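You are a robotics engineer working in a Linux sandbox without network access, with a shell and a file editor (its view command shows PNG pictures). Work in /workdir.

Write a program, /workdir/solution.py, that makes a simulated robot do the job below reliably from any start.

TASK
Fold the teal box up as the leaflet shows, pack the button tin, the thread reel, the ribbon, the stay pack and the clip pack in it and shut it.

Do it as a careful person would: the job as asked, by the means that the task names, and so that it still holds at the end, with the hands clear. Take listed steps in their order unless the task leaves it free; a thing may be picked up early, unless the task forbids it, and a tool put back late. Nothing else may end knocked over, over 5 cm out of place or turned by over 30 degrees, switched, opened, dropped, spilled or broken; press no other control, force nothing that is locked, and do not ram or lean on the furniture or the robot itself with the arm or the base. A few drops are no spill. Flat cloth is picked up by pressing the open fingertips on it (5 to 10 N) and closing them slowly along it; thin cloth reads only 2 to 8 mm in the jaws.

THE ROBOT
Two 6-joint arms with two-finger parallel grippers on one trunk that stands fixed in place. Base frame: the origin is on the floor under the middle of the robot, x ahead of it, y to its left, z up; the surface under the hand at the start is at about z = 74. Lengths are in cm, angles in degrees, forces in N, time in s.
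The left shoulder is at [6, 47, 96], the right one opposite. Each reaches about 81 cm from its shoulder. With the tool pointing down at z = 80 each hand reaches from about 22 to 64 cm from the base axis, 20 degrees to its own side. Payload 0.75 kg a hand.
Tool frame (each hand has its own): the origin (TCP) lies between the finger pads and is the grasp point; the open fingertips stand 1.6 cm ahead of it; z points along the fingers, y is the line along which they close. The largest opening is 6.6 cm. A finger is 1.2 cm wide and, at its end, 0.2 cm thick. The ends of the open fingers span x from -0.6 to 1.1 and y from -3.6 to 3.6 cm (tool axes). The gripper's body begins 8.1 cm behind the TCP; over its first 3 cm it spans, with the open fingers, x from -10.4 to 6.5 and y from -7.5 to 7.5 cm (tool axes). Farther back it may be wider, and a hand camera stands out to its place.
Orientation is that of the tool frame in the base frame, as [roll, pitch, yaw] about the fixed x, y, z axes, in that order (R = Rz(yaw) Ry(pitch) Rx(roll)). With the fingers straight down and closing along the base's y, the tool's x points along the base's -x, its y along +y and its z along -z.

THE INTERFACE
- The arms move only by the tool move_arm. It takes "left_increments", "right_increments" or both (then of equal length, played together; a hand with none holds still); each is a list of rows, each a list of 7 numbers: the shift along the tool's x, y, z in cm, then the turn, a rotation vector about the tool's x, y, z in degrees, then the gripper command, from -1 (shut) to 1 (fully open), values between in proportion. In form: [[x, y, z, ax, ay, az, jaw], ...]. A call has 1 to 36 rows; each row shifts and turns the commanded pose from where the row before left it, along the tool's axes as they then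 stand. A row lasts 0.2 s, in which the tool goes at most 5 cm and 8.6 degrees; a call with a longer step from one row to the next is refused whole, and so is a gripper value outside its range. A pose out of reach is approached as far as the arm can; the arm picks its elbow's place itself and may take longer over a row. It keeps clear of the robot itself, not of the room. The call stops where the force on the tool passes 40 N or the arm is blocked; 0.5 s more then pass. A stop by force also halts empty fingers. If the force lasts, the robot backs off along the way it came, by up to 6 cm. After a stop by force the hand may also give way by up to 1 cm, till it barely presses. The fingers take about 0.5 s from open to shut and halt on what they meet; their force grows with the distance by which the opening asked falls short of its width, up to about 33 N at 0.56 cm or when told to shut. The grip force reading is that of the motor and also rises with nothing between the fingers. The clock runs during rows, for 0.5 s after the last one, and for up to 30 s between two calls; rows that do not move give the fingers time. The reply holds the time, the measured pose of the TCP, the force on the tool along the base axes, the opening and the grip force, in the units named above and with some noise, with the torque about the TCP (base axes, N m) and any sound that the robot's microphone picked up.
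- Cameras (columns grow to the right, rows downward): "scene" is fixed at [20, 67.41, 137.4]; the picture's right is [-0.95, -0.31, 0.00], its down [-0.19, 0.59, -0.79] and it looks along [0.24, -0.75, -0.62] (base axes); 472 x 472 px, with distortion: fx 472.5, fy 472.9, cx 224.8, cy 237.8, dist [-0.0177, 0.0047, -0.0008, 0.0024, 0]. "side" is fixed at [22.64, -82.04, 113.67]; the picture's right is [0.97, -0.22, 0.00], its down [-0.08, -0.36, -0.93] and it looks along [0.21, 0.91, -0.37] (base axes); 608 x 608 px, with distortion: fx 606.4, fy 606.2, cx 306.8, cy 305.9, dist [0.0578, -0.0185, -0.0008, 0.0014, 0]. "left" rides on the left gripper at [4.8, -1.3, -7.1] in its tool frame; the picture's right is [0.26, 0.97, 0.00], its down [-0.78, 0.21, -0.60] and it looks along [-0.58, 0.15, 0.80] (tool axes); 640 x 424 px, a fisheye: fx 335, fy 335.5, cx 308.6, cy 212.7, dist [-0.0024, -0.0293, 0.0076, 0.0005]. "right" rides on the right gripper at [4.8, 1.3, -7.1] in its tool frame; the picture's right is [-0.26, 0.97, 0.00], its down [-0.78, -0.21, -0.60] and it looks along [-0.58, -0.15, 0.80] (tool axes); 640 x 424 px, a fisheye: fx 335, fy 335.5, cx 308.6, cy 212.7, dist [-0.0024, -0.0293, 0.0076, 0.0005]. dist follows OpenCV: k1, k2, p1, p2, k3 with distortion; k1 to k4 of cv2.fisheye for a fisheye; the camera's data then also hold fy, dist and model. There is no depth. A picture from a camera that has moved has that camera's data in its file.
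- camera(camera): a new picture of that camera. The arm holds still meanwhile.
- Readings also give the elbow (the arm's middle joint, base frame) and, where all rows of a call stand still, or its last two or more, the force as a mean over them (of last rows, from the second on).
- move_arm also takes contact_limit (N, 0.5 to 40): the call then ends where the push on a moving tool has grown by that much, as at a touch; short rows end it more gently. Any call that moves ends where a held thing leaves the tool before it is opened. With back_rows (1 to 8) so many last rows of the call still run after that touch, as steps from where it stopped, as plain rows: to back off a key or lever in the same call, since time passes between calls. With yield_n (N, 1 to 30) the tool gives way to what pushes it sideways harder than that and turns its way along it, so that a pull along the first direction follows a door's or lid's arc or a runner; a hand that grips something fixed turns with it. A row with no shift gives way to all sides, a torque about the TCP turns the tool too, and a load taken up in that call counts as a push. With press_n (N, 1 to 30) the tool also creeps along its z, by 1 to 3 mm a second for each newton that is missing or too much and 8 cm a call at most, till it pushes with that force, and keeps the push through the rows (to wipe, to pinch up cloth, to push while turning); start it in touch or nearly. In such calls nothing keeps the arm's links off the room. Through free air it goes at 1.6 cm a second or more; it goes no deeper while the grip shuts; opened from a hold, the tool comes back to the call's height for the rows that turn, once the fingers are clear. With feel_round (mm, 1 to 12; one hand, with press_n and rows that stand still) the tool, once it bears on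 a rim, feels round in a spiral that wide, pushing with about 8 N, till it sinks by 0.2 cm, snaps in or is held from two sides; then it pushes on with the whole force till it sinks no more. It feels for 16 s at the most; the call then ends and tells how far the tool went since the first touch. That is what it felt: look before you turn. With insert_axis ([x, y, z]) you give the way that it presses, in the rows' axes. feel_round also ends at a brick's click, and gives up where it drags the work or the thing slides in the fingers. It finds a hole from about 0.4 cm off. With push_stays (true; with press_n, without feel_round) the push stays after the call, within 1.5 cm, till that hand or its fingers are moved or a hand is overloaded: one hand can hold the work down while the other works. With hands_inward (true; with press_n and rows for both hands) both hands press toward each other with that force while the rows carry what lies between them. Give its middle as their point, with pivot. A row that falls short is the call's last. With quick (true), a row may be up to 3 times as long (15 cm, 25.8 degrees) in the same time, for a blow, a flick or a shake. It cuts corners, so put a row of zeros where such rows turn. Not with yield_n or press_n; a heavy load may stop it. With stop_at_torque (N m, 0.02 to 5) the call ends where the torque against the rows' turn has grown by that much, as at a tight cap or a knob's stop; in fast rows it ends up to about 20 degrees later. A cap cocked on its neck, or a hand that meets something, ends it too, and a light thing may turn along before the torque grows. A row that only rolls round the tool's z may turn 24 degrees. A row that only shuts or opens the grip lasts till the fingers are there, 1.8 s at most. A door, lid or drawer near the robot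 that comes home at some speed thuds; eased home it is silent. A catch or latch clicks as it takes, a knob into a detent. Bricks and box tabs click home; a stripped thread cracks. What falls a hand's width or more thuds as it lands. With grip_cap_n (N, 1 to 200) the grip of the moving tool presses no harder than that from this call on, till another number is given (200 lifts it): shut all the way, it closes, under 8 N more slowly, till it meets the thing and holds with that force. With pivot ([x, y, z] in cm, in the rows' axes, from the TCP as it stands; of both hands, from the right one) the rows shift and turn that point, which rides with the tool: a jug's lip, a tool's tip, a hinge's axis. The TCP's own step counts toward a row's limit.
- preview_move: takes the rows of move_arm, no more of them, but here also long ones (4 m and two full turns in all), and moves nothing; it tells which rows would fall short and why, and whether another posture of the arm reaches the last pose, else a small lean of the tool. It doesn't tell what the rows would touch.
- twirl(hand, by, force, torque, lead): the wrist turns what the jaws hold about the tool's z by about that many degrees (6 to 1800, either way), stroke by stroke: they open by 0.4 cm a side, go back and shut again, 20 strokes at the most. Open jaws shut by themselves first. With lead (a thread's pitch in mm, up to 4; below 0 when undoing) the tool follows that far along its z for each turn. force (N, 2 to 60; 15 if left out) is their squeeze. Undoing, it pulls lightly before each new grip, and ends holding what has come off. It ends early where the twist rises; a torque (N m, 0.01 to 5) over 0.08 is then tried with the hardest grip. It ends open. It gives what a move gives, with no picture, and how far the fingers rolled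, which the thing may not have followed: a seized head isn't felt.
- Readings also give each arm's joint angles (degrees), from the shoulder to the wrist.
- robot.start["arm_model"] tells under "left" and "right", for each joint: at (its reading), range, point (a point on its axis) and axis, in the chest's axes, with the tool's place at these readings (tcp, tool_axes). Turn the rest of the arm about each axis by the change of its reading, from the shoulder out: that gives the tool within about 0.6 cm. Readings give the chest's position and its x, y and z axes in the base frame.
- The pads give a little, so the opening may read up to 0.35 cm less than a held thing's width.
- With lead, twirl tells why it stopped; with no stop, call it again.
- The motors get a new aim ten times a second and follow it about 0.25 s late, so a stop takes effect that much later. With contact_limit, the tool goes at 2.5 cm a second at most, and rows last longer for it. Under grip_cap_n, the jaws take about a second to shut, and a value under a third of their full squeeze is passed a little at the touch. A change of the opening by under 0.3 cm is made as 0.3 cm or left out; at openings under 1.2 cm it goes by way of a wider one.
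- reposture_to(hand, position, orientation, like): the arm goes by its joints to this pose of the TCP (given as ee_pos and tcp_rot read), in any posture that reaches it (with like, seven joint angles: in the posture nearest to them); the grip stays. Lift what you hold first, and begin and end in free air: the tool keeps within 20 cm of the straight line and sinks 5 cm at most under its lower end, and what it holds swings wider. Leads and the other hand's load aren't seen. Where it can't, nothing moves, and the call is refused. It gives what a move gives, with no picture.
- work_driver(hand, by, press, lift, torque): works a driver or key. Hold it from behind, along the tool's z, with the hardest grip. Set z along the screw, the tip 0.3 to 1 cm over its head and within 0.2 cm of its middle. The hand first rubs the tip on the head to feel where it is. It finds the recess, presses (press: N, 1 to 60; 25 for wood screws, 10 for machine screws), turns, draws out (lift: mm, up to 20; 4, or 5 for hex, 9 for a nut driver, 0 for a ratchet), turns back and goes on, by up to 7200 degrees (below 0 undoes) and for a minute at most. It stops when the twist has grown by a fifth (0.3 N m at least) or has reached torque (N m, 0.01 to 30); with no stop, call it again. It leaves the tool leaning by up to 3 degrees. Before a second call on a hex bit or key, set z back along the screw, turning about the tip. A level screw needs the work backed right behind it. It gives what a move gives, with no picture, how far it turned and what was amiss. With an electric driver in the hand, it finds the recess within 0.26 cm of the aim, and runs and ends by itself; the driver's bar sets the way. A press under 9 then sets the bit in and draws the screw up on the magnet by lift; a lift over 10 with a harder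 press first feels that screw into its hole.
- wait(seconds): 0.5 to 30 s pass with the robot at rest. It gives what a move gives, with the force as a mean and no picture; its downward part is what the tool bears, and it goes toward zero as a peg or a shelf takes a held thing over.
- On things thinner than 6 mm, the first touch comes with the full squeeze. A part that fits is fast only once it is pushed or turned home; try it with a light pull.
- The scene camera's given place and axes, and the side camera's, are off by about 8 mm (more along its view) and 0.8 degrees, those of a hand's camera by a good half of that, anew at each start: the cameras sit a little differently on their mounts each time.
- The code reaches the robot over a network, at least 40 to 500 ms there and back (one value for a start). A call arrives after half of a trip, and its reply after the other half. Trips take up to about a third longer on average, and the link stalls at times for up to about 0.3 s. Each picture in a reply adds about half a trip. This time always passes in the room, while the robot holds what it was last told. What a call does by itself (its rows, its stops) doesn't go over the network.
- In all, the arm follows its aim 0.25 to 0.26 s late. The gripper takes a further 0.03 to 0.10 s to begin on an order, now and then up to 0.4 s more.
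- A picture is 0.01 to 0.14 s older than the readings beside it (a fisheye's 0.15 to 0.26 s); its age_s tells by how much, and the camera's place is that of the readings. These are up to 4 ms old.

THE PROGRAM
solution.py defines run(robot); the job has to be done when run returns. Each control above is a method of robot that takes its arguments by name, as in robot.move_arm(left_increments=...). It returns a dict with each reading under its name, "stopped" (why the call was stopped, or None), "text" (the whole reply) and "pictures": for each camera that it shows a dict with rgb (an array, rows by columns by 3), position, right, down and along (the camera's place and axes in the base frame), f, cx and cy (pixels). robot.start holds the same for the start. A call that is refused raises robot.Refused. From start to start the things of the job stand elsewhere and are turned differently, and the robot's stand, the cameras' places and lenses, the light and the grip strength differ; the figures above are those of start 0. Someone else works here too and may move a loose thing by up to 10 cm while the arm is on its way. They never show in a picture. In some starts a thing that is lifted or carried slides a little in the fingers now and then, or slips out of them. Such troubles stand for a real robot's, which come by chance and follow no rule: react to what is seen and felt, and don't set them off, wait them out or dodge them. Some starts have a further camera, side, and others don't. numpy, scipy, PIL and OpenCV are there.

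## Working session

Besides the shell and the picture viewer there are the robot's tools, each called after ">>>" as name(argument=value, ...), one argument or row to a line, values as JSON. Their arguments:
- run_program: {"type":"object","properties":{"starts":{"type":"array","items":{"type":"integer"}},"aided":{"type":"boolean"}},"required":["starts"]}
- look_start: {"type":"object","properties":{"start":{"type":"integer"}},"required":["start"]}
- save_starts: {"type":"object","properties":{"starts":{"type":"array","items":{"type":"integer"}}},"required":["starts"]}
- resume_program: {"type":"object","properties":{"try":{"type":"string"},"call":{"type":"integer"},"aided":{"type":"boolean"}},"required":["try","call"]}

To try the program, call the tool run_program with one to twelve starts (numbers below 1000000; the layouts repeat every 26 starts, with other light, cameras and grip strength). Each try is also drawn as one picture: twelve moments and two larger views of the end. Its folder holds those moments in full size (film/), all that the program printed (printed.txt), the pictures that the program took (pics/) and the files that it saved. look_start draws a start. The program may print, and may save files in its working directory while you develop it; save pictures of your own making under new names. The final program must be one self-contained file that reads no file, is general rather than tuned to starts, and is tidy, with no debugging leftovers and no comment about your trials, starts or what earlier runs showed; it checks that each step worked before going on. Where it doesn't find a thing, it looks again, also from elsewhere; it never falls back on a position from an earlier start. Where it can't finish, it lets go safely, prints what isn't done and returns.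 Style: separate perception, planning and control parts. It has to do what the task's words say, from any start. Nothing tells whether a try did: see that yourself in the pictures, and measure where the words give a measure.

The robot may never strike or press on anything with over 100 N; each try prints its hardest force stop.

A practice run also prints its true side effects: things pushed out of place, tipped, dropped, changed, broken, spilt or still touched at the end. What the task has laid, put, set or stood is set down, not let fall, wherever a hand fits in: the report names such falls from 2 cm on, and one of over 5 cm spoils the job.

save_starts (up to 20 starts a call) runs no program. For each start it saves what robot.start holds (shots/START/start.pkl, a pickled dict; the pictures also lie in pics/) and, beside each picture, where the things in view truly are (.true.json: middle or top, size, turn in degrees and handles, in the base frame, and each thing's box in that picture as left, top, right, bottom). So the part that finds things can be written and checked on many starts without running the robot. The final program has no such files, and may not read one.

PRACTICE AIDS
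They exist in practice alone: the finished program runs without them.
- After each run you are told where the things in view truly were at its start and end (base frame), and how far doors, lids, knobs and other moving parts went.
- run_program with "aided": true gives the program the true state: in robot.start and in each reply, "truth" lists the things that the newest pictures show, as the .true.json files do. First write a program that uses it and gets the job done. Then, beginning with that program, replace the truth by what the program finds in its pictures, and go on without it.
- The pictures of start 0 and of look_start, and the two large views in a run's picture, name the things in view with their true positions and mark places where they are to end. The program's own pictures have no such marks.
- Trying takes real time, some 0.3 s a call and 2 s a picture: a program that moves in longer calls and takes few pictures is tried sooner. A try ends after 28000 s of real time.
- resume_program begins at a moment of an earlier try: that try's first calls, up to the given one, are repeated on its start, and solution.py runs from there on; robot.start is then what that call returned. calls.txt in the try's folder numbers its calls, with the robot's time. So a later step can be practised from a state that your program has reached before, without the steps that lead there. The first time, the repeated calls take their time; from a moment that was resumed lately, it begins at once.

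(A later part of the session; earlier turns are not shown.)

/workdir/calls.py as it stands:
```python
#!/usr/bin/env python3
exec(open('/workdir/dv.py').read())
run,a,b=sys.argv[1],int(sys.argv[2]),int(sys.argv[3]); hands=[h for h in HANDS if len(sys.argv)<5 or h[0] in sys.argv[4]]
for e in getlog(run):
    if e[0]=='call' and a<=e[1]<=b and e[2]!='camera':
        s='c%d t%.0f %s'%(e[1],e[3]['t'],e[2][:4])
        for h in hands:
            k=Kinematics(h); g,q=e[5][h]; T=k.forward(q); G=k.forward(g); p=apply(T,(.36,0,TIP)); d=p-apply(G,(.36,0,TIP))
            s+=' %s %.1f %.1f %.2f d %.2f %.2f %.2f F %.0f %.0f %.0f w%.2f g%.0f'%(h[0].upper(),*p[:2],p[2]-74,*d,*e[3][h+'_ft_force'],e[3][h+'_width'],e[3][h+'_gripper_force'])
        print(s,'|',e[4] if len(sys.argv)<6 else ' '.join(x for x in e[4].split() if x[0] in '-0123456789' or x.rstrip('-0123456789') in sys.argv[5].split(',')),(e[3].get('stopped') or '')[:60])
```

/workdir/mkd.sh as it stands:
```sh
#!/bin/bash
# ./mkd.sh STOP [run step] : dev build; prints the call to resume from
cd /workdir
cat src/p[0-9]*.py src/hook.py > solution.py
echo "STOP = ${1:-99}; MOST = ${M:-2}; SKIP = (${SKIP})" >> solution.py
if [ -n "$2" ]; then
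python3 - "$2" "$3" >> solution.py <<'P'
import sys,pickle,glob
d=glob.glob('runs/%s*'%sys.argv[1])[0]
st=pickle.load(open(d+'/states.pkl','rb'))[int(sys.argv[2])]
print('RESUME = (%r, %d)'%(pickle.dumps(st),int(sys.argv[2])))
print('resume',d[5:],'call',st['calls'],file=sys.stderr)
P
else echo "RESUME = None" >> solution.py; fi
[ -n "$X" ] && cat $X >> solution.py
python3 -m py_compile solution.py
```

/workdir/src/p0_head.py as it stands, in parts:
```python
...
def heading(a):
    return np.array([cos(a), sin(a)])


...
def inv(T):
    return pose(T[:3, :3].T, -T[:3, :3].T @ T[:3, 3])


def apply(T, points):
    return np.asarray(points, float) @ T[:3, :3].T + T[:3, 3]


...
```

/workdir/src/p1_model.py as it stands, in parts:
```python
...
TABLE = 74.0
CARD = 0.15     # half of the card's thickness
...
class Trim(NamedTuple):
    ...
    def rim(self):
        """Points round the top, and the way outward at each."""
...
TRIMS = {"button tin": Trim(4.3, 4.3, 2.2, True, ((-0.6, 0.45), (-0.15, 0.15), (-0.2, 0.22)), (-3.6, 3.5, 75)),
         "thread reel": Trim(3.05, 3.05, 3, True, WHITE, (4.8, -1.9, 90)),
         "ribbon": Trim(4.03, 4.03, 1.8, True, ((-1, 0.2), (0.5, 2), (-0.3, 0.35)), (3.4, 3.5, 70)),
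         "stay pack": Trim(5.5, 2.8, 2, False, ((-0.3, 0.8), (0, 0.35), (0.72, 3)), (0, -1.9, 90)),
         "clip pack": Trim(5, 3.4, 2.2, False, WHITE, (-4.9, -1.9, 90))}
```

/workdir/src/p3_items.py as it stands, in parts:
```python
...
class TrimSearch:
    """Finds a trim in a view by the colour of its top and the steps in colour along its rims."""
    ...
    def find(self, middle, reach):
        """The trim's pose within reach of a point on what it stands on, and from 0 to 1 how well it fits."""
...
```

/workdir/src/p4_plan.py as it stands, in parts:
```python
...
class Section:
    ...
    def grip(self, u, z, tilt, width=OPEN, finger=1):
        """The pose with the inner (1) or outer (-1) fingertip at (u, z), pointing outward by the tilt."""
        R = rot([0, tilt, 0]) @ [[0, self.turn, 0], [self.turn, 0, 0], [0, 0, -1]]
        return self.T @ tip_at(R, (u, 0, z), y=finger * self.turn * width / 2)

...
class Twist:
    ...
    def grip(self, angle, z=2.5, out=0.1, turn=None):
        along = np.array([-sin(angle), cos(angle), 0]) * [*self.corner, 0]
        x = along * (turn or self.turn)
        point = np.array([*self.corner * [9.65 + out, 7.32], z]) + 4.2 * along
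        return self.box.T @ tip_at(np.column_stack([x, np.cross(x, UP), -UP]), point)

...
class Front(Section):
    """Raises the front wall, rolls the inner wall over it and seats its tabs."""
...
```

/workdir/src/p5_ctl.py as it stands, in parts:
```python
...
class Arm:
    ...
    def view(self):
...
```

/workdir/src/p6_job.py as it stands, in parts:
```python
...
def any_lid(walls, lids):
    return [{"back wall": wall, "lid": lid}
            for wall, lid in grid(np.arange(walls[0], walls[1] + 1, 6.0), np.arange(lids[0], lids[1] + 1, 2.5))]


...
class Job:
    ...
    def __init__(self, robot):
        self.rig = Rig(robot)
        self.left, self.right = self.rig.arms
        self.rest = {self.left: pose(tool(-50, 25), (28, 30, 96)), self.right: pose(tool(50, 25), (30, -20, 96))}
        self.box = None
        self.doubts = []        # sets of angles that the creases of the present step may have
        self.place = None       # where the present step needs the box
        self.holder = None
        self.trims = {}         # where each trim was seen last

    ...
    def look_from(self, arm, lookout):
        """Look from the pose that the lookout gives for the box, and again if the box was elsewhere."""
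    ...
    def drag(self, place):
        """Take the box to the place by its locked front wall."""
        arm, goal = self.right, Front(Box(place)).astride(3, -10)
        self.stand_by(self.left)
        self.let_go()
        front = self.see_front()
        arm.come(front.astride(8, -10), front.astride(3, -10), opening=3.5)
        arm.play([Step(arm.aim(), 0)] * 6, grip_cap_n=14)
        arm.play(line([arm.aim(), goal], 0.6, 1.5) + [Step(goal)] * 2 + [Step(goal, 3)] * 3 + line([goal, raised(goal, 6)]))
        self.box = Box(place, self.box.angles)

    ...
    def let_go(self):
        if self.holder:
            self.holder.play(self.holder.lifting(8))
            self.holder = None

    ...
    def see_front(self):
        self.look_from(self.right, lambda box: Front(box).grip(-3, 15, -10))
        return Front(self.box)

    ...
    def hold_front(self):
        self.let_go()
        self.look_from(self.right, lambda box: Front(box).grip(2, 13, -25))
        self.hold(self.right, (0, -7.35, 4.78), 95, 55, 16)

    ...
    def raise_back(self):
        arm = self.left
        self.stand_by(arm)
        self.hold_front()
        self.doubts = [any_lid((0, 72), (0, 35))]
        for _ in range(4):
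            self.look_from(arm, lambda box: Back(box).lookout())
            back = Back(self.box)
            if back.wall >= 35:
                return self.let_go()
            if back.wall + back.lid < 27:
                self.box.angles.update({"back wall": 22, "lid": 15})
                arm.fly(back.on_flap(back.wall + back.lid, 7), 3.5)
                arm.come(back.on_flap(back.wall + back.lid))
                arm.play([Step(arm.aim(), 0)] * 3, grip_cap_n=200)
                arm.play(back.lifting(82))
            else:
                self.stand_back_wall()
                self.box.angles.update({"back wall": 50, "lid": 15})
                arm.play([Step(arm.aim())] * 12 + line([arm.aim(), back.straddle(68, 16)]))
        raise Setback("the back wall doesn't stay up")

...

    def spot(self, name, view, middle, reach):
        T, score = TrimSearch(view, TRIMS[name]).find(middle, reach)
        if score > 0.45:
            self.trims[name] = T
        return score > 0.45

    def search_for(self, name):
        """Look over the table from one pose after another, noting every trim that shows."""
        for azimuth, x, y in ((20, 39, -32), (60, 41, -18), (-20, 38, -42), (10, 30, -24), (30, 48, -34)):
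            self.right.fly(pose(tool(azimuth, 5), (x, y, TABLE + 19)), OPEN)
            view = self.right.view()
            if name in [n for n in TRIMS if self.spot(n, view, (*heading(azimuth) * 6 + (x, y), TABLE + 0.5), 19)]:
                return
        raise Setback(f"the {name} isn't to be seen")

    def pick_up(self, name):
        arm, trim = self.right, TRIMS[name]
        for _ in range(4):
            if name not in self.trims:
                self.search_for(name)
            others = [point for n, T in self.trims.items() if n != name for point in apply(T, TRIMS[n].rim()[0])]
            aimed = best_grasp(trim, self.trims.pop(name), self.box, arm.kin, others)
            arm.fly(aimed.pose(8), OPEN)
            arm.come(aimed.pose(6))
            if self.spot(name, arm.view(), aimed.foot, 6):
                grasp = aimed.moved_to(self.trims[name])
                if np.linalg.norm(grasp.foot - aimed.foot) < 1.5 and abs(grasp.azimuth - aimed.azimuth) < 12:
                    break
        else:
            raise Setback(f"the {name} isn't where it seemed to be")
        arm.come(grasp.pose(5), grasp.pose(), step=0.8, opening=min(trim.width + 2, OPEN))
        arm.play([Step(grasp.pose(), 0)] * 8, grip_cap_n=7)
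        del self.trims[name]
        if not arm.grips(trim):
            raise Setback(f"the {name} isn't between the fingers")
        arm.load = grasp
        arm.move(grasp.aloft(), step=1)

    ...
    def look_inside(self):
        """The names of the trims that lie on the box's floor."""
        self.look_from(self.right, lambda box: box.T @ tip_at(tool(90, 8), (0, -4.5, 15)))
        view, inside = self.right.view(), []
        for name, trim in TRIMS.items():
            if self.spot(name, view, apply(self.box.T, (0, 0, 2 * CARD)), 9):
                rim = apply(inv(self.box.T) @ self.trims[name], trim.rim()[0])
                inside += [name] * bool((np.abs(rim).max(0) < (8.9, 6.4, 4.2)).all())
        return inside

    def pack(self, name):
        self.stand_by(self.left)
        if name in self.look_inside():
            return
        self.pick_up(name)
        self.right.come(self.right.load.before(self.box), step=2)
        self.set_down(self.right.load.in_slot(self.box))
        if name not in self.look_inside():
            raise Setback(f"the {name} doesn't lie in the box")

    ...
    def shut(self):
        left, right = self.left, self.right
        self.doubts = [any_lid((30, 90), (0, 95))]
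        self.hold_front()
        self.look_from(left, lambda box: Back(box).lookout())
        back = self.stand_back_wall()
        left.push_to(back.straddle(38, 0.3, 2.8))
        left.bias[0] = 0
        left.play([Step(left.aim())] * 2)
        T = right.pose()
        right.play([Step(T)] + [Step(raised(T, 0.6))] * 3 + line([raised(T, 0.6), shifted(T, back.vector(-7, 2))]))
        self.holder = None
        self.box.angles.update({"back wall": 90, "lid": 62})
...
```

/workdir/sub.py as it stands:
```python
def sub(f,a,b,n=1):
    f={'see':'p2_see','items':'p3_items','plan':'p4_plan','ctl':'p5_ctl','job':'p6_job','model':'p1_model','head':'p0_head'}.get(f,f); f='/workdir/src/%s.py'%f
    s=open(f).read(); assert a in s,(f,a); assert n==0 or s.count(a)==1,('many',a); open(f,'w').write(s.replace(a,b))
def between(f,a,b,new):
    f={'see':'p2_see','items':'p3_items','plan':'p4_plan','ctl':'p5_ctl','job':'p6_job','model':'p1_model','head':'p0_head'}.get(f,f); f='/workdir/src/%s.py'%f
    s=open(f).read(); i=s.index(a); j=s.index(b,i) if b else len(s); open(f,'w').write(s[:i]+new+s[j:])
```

```bash
cd /workdir; cut -c1-130 runs/062_start0/dev.txt; ./calls.py 062_start0 448 468 lr BW,L,FL | cut -c1-200
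```

```text
== 13 pack the button tin c347 t860
  c350 t866 #4 196/2 @39.3 1.1 -3 err 0.04 -0.31 0.22 0.7   
     #9 button 0.72 @41.1 -25.1 74.8 err -0.10 -0.12 -0.00 tilt 0
     #9 thread 0.83 @39.7 -33.6 74.9 err 0.02 -0.21 0.10 tilt 0
     #9 ribbon 0.74 @49.4 -26.5 74.8 err -0.20 -0.14 0.00 tilt 0
     #9 stay p 0.77 @48.3 -34.8 74.8 err -0.07 -0.10 0.00 tilt 0
     #9 clip p 0.73 @57.2 -30.0 75.0 err -0.35 0.00 0.20 tilt 0
     #13 button 0.66 @41.2 -25.1 74.6 err -0.04 -0.05 -0.20 tilt 0
  c366 t898 #25 198/3 @39.3 1.1 -3 err 0.03 -0.28 0.23 0.7   
     #27 button 0.76 @35.6 4.4 74.2 err -0.02 -0.12 -0.07 tilt 0
     #27 thread 0.44 @34.9 3.6 74.7 err -4.75 37.03 -0.07 tilt 0
== 14 pack the thread reel c367 t898
  c369 t900 #31 200/0 @39.4 1.1 -3 err 0.07 -0.35 0.20 0.9   
     #33 button 0.77 @35.6 4.3 74.2 err 0.02 -0.18 -0.10 tilt 0
     #33 thread 0.44 @34.9 3.7 74.1 err -4.82 37.14 -0.70 tilt 0
     #37 thread 0.80 @39.7 -33.6 74.7 err 0.01 -0.16 -0.10 tilt 0
  c383 t930 #49 205/1 @39.4 1.1 -3 err 0.06 -0.35 0.14 1.1   
     #51 button 0.76 @35.6 4.3 74.1 err -0.03 -0.18 -0.16 tilt 0
     #51 thread 0.87 @43.7 -1.3 74.6 err -0.04 -0.30 0.34 tilt 0
== 15 pack the ribbon c384 t930
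  c386 t933 #55 204/2 @39.4 1.0 -3 err 0.08 -0.36 0.20 0.9   
     #57 button 0.76 @35.6 4.3 74.2 err -0.01 -0.15 -0.10 tilt 0
     #57 thread 0.87 @43.7 -1.3 74.6 err 0.01 -0.28 0.30 tilt 0
     #61 ribbon 0.78 @49.4 -26.7 74.8 err -0.20 -0.26 0.00 tilt 0
  c400 t961 #73 199/3 @39.4 1.1 -3 err 0.03 -0.29 0.17 0.9   
     #75 button 0.76 @35.6 4.4 74.3 err 0.05 -0.14 -0.03 tilt 0
     #75 thread 0.88 @43.7 -1.2 74.7 err -0.07 -0.24 0.37 tilt 0
     #75 ribbon 0.86 @42.7 3.9 75.2 err -0.20 -0.67 0.87 tilt 0
== 16 pack the stay pack c401 t961
  c403 t964 #79 197/6 @39.4 1.1 -3 err -0.01 -0.30 0.16 0.8   
     #81 button 0.75 @35.6 4.3 74.3 err 0.01 -0.15 -0.04 tilt 0
     #81 thread 0.87 @43.7 -1.3 74.7 err -0.07 -0.25 0.36 tilt 0
     #81 ribbon 0.86 @42.7 4.0 75.0 err -0.19 -0.57 0.66 tilt 0
     #85 stay p 0.77 @48.3 -34.8 74.7 err -0.07 -0.09 -0.10 tilt 0
  c417 t994 #97 197/1 @39.4 1.1 -3 err -0.05 -0.27 0.14 0.8   
     #99 button 0.73 @35.6 4.4 74.2 err 0.02 -0.12 -0.06 tilt 0
     #99 thread 0.89 @43.7 -1.2 74.6 err -0.11 -0.23 0.34 tilt 0
     #99 ribbon 0.86 @42.7 4.1 74.9 err -0.19 -0.51 0.64 tilt 0
     #99 stay p 0.90 @39.2 -1.0 74.6 err 0.02 -0.19 0.34 tilt 0
== 17 pack the clip pack c418 t994
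  c420 t996 #103 195/2 @39.4 1.1 -3 err -0.04 -0.28 0.12 0.8   
     #105 button 0.73 @35.6 4.4 74.2 err 0.03 -0.13 -0.08 tilt 0
     #105 thread 0.89 @43.7 -1.2 74.6 err -0.10 -0.24 0.32 tilt 0
     #105 ribbon 0.86 @42.7 4.0 75.0 err -0.21 -0.62 0.72 tilt 0
     #105 stay p 0.90 @39.2 -1.0 74.6 err -0.01 -0.20 0.32 tilt 0
     #109 clip p 0.81 @57.5 -30.0 74.6 err -0.07 -0.03 -0.20 tilt 0
  c434 t1025 #121 194/4 @39.4 1.1 -3 err -0.01 -0.32 0.10 0.8   
     #123 button 0.72 @35.6 4.2 74.4 err -0.01 -0.30 0.10 tilt 0
     #123 thread 0.89 @43.7 -1.3 74.6 err -0.08 -0.27 0.30 tilt 0
     #123 ribbon 0.86 @42.7 4.0 75.0 err -0.18 -0.61 0.70 tilt 0
     #123 stay p 0.90 @39.2 -1.1 74.7 err 0.00 -0.27 0.40 tilt 0
     #123 clip p 0.90 @34.4 -0.9 74.6 err 0.07 -0.27 0.30 tilt 0
== 18 shut the lid c435 t1025
  c437 t1031 #127 76/38 @39.3 1.3 -3 err -0.15 -0.09 0.01 0.9 BW83 L94 | 
  c437 t1031 #128 79/47 @39.3 1.3 -3 err -0.09 -0.09 -0.01 0.8 BW83 L92 | 
Setback: the box doesn't look as expected
  c442 t1042 #136 227/11 @39.4 1.5 -4 err 0.05 0.09 0.11 0.3 BW42 L17 | L16
  c444 t1054 #140 43/26 @39.4 1.5 -3 err 0.00 0.10 -0.01 0.7 BW85 L94 | 
  c444 t1054 #141 37/3 @39.3 1.2 -3 err -0.11 -0.23 0.04 1.3 BW35 L17 | 
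  c449 t1071 #148 224/8 @39.5 1.7 -4 err 0.07 0.26 0.15 0.5 BW42 L17 | 
  c459 t1099 #160 85/0 @39.5 1.2 -3 err 0.07 -0.07 -0.01 0.9 BW92 L63 | BW90 L63
  c470 t1128 #173 85/1 @39.1 1.0 -3 err 0.03 -0.03 -0.04 0.8 BW88 L92 | L93
== end t1128 39.1 1.0 -4.0 FW90 WT79 IW100 L93 FL87 LFE90 LW92 RS89 RW94
real 794 s
c448 t1071 move L 40.5 24.2 26.53 d 0.09 -0.19 0.11 F -8 3 -3 w6.58 g0 R 38.9 -5.8 5.23 d -0.06 0.06 0.01 F -0 0 15 w0.00 g0 | 39.4 1.4 -4.0 FL59 
c450 t1080 move L 41.2 26.0 17.81 d 0.25 -0.01 0.00 F 1 0 4 w6.58 g0 R 38.9 -5.8 5.23 d -0.06 0.06 0.01 F -1 -0 15 w0.00 g0 | 39.4 1.4 -4.0 L16 FL59 
c451 t1082 move L 41.0 26.0 6.01 d 0.01 0.01 0.20 F -6 0 5 w6.58 g0 R 38.9 -5.8 5.23 d -0.06 0.06 0.01 F -0 -0 16 w0.00 g0 | 39.4 1.4 -4.0 L16 FL59 
c452 t1084 move L 40.2 10.4 5.86 d 0.21 0.23 0.05 F -7 4 6 w6.58 g0 R 38.9 -5.8 5.23 d -0.07 0.06 0.01 F -1 -0 17 w0.00 g0 | 39.4 1.4 -4.0 BW81 L22 
c453 t1086 move L 40.2 8.6 5.74 d 0.36 0.36 -0.07 F -6 6 5 w6.56 g0 R 38.9 -5.8 5.23 d -0.07 0.06 0.01 F -0 -1 16 w0.00 g0 | 39.4 1.4 -4.0 BW90 L26 
c454 t1089 move L 40.4 7.6 4.97 d 0.60 0.49 -0.01 F 1 2 -4 w6.58 g0 R 38.9 -5.8 5.24 d -0.07 0.06 0.01 F -0 -0 16 w0.00 g0 | 39.4 1.4 -4.0 BW91 L63 FL59 
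c455 t1090 move L 40.1 7.3 4.97 d 0.33 0.17 -0.01 F 2 2 -4 w6.58 g0 R 38.9 -5.8 5.24 d -0.07 0.06 0.01 F 1 1 16 w0.00 g0 | 39.4 1.4 -4.0 BW91 L65 FL59 
c456 t1091 move L 40.1 7.3 4.96 d 0.31 0.15 -0.02 F 4 -1 -4 w6.58 g0 R 38.9 -5.8 5.24 d -0.07 0.06 0.01 F -0 -0 16 w0.00 g0 | 39.4 1.4 -4.0 BW91 L65 FL59 
c457 t1094 move L 40.2 7.3 5.13 d 0.34 0.11 0.15 F 1 1 -4 w6.60 g0 R 38.5 -12.8 7.40 d 0.07 0.00 0.16 F 8 4 -8 w0.00 g0 | 39.4 1.3 -4.0 BW90 L63 FL58 
c458 t1099 move L 40.2 7.3 5.13 d 0.34 0.11 0.15 F 0 1 -4 w6.60 g0 R 38.4 -12.4 14.66 d -0.18 -0.16 0.09 F 2 1 -6 w6.60 g0 | 39.4 1.3 -4.0 BW90 L63 FL58 
c460 t1102 move L 40.2 7.3 5.13 d 0.34 0.11 0.15 F 1 -0 -4 w6.60 g0 R 39.1 -5.4 11.83 d 0.02 0.01 0.08 F 2 1 4 w6.60 g0 | 39.4 1.3 -4.0 BW90 L63 FL58 
c461 t1105 move L 40.0 7.2 5.12 d 0.24 0.03 0.14 F 0 -1 -4 w6.58 g0 R 39.1 -5.3 8.88 d 0.00 0.12 0.13 F 2 1 5 w6.30 g0 | 39.4 1.3 -4.0 BW90 L69 FL58 
c462 t1110 move L 39.8 7.0 5.10 d -0.02 -0.13 0.12 F 4 2 -3 w6.60 g1 R 39.0 -3.1 7.63 d -0.25 0.34 0.10 F 3 -2 1 w2.94 g2 | 39.3 1.4 -4.0 BW86 L78 FL116 
c463 t1112 move L 39.6 6.9 5.12 d -0.16 -0.28 0.14 F 4 1 -3 w6.60 g0 R 38.8 -3.1 6.76 d -0.42 0.67 0.53 F -1 -3 5 w2.88 g2 | 39.2 1.3 -4.0 BW86 L79 FL121 
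c464 t1115 move L 39.9 7.0 5.16 d 0.06 -0.11 0.18 F 1 -0 -2 w6.58 g0 R 38.9 -4.3 6.16 d -0.26 0.38 0.24 F -8 -10 2 w3.30 g1 | 39.1 1.1 -4.0 BW87 L85 FL91 
c465 t1120 move L 39.9 7.0 5.20 d 0.09 -0.15 0.22 F 4 -2 -3 w6.58 g0 R 39.0 -5.9 4.31 d -0.11 0.09 0.18 F 8 9 -2 w5.96 g0 | 39.1 1.0 -4.0 BW87 L92 FL87 
c466 t1122 move L 39.8 10.1 8.71 d -0.27 0.09 -0.50 F 9 -6 -7 w6.58 g0 R 39.0 -5.9 4.30 d -0.10 0.09 0.17 F 9 9 -3 w5.96 g0 | 39.1 1.0 -4.0 BW87 L93 FL87 
c467 t1124 move L 39.8 10.1 8.70 d -0.25 0.11 -0.50 F 8 -6 -5 w6.58 g0 R 39.0 -5.9 10.21 d 0.07 0.04 -0.09 F 1 1 -6 w5.96 g0 | 39.1 1.0 -4.0 BW87 L93 FL87 
c468 t1126 move L 28.2 29.9 20.18 d -0.06 0.15 -0.21 F 8 -5 -0 w6.58 g0 R 39.0 -5.9 10.22 d 0.06 0.03 -0.08 F 1 1 -7 w5.96 g0 | 39.1 1.0 -4.0 L93 FL87 
```

View /workdir/runs/062_start0/film.png

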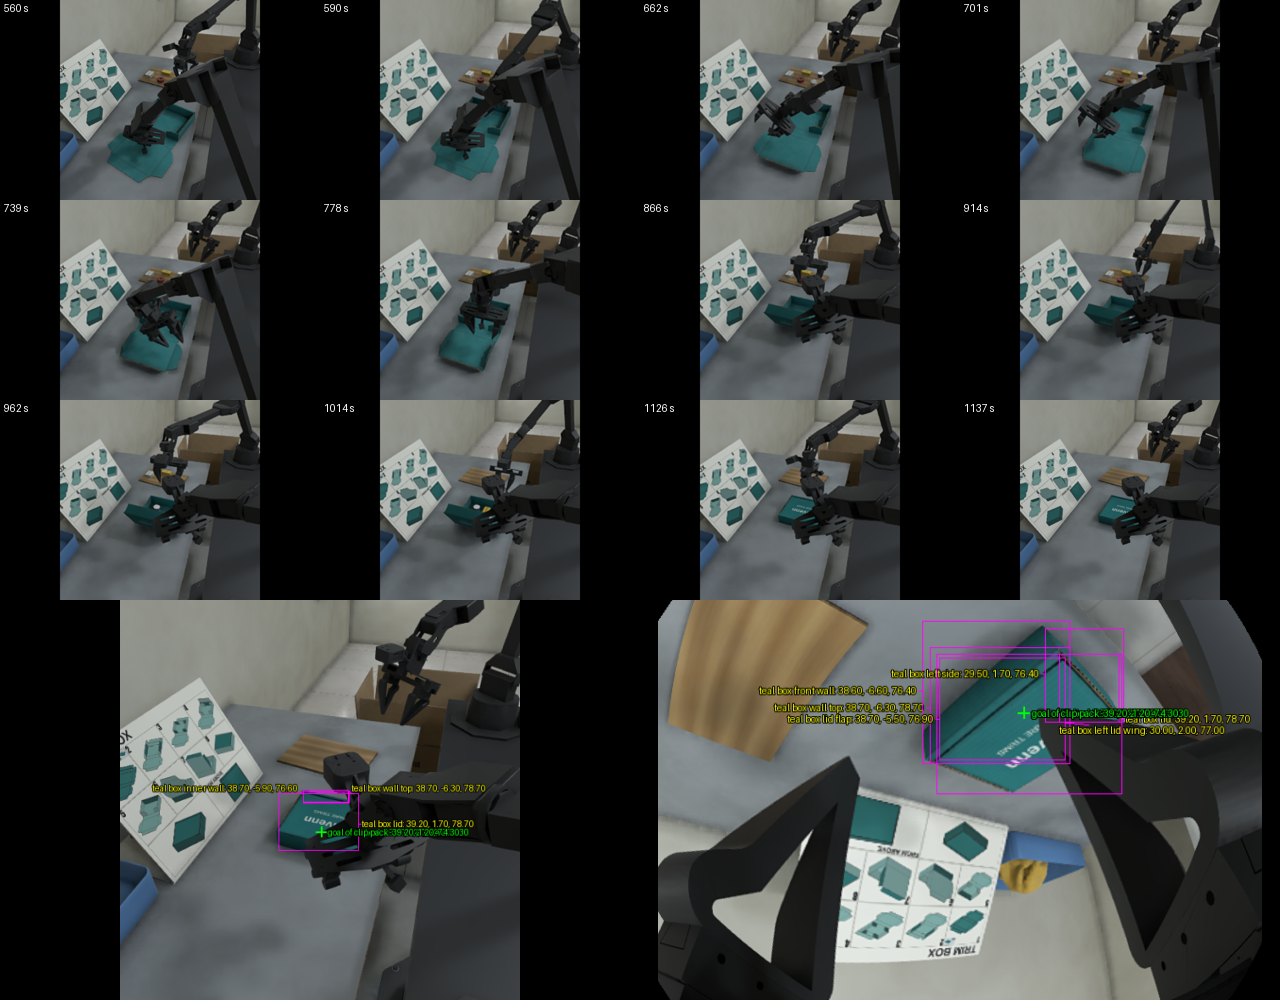

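```bash
cd /workdir; cat > e.py <<'E'
from sub import sub, between
sub('job','''        self.let_go()
        self.look_from(self.right, lambda box: Front(box).grip(2, 13, -25))
''','''        self.doubts = []
        self.let_go()
        self.see_front()
''')
sub('job','''        self.doubts = [any_lid((30, 90), (0, 95))]
        self.hold_front()
''','''        self.hold_front()
        self.doubts = [any_lid((30, 90), (0, 95))]
''')
open('src/p3_items.py','a').write('''

def find_trims(view, middle, reach):
    """The poses of the trims that a view shows; of two in one place, the better fit counts."""
    fits = {name: TrimSearch(view, trim).find(middle, reach) for name, trim in TRIMS.items()}
    found = {}
    for name, (T, score) in sorted(fits.items(), key=lambda fit: -fit[1][1]):
        if score > 0.54 and all(np.linalg.norm((T - other)[:2, 3]) > 2.3 for other in found.values()):
            found[name] = T
    return found
''')
between('job','''    def spot(self''','''    def search_for''','''    def spot(self, middle, reach):
        found = find_trims(self.right.view(), middle, reach)
        self.trims.update(found)
        return found

''')
sub('job','''            view = self.right.view()
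            if name in [n for n in TRIMS if self.spot(n, view, (*heading(azimuth) * 6 + (x, y), TABLE + 0.5), 19)]:''','''            if name in self.spot((*heading(azimuth) * 6 + (x, y), TABLE + 0.5), 19):''')
sub('job','''if self.spot(name, arm.view(), aimed.foot, 6):''','''if name in self.spot(aimed.foot, 9):''')
between('job','''        view, inside = self.right.view(), []''','''    def pack(self''','''        return [name for name, T in self.spot(apply(self.box.T, (0, 0, 2 * CARD)), 9).items()
                if (np.abs(apply(inv(self.box.T) @ T, TRIMS[name].rim()[0])) < (8.9, 6.6, 4.2)).all()]

''')
E
python3 e.py; M=6 ./mkd.sh 99; cat seq.py
```

```text
#!/usr/bin/env python3
import sys,re,glob
for f in sorted(glob.glob('runs/%s*/dev.txt'%sys.argv[1])):
    out=f.split('/')[1][4:]
    for l in open(f):
        if l.startswith('== '): out+='\n  '*(l.split()[1] in ('7','9','13'))+' ['+l.split()[1]+']'
        elif l.startswith('Setback'): out+=' !'+l[9:38].strip()+'!'
        elif '|' in l:
            a,b=l.split('|'); est=re.findall(r'\b([A-Z]+)(-?\d+)',a); tr=dict(re.findall(r'\b([A-Z]+)(-?\d+)',b))
            k=est[:3] if est[0][0]=='FW' else est[:2] if est[0][0]=='BW' else est[:1]
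            out+=' '+','.join('%s/%s'%(v,tr.get(n,'?')) for n,v in k)
        elif l.startswith('  c') and 'cal' not in l: out+=' b'
    print(out)
```

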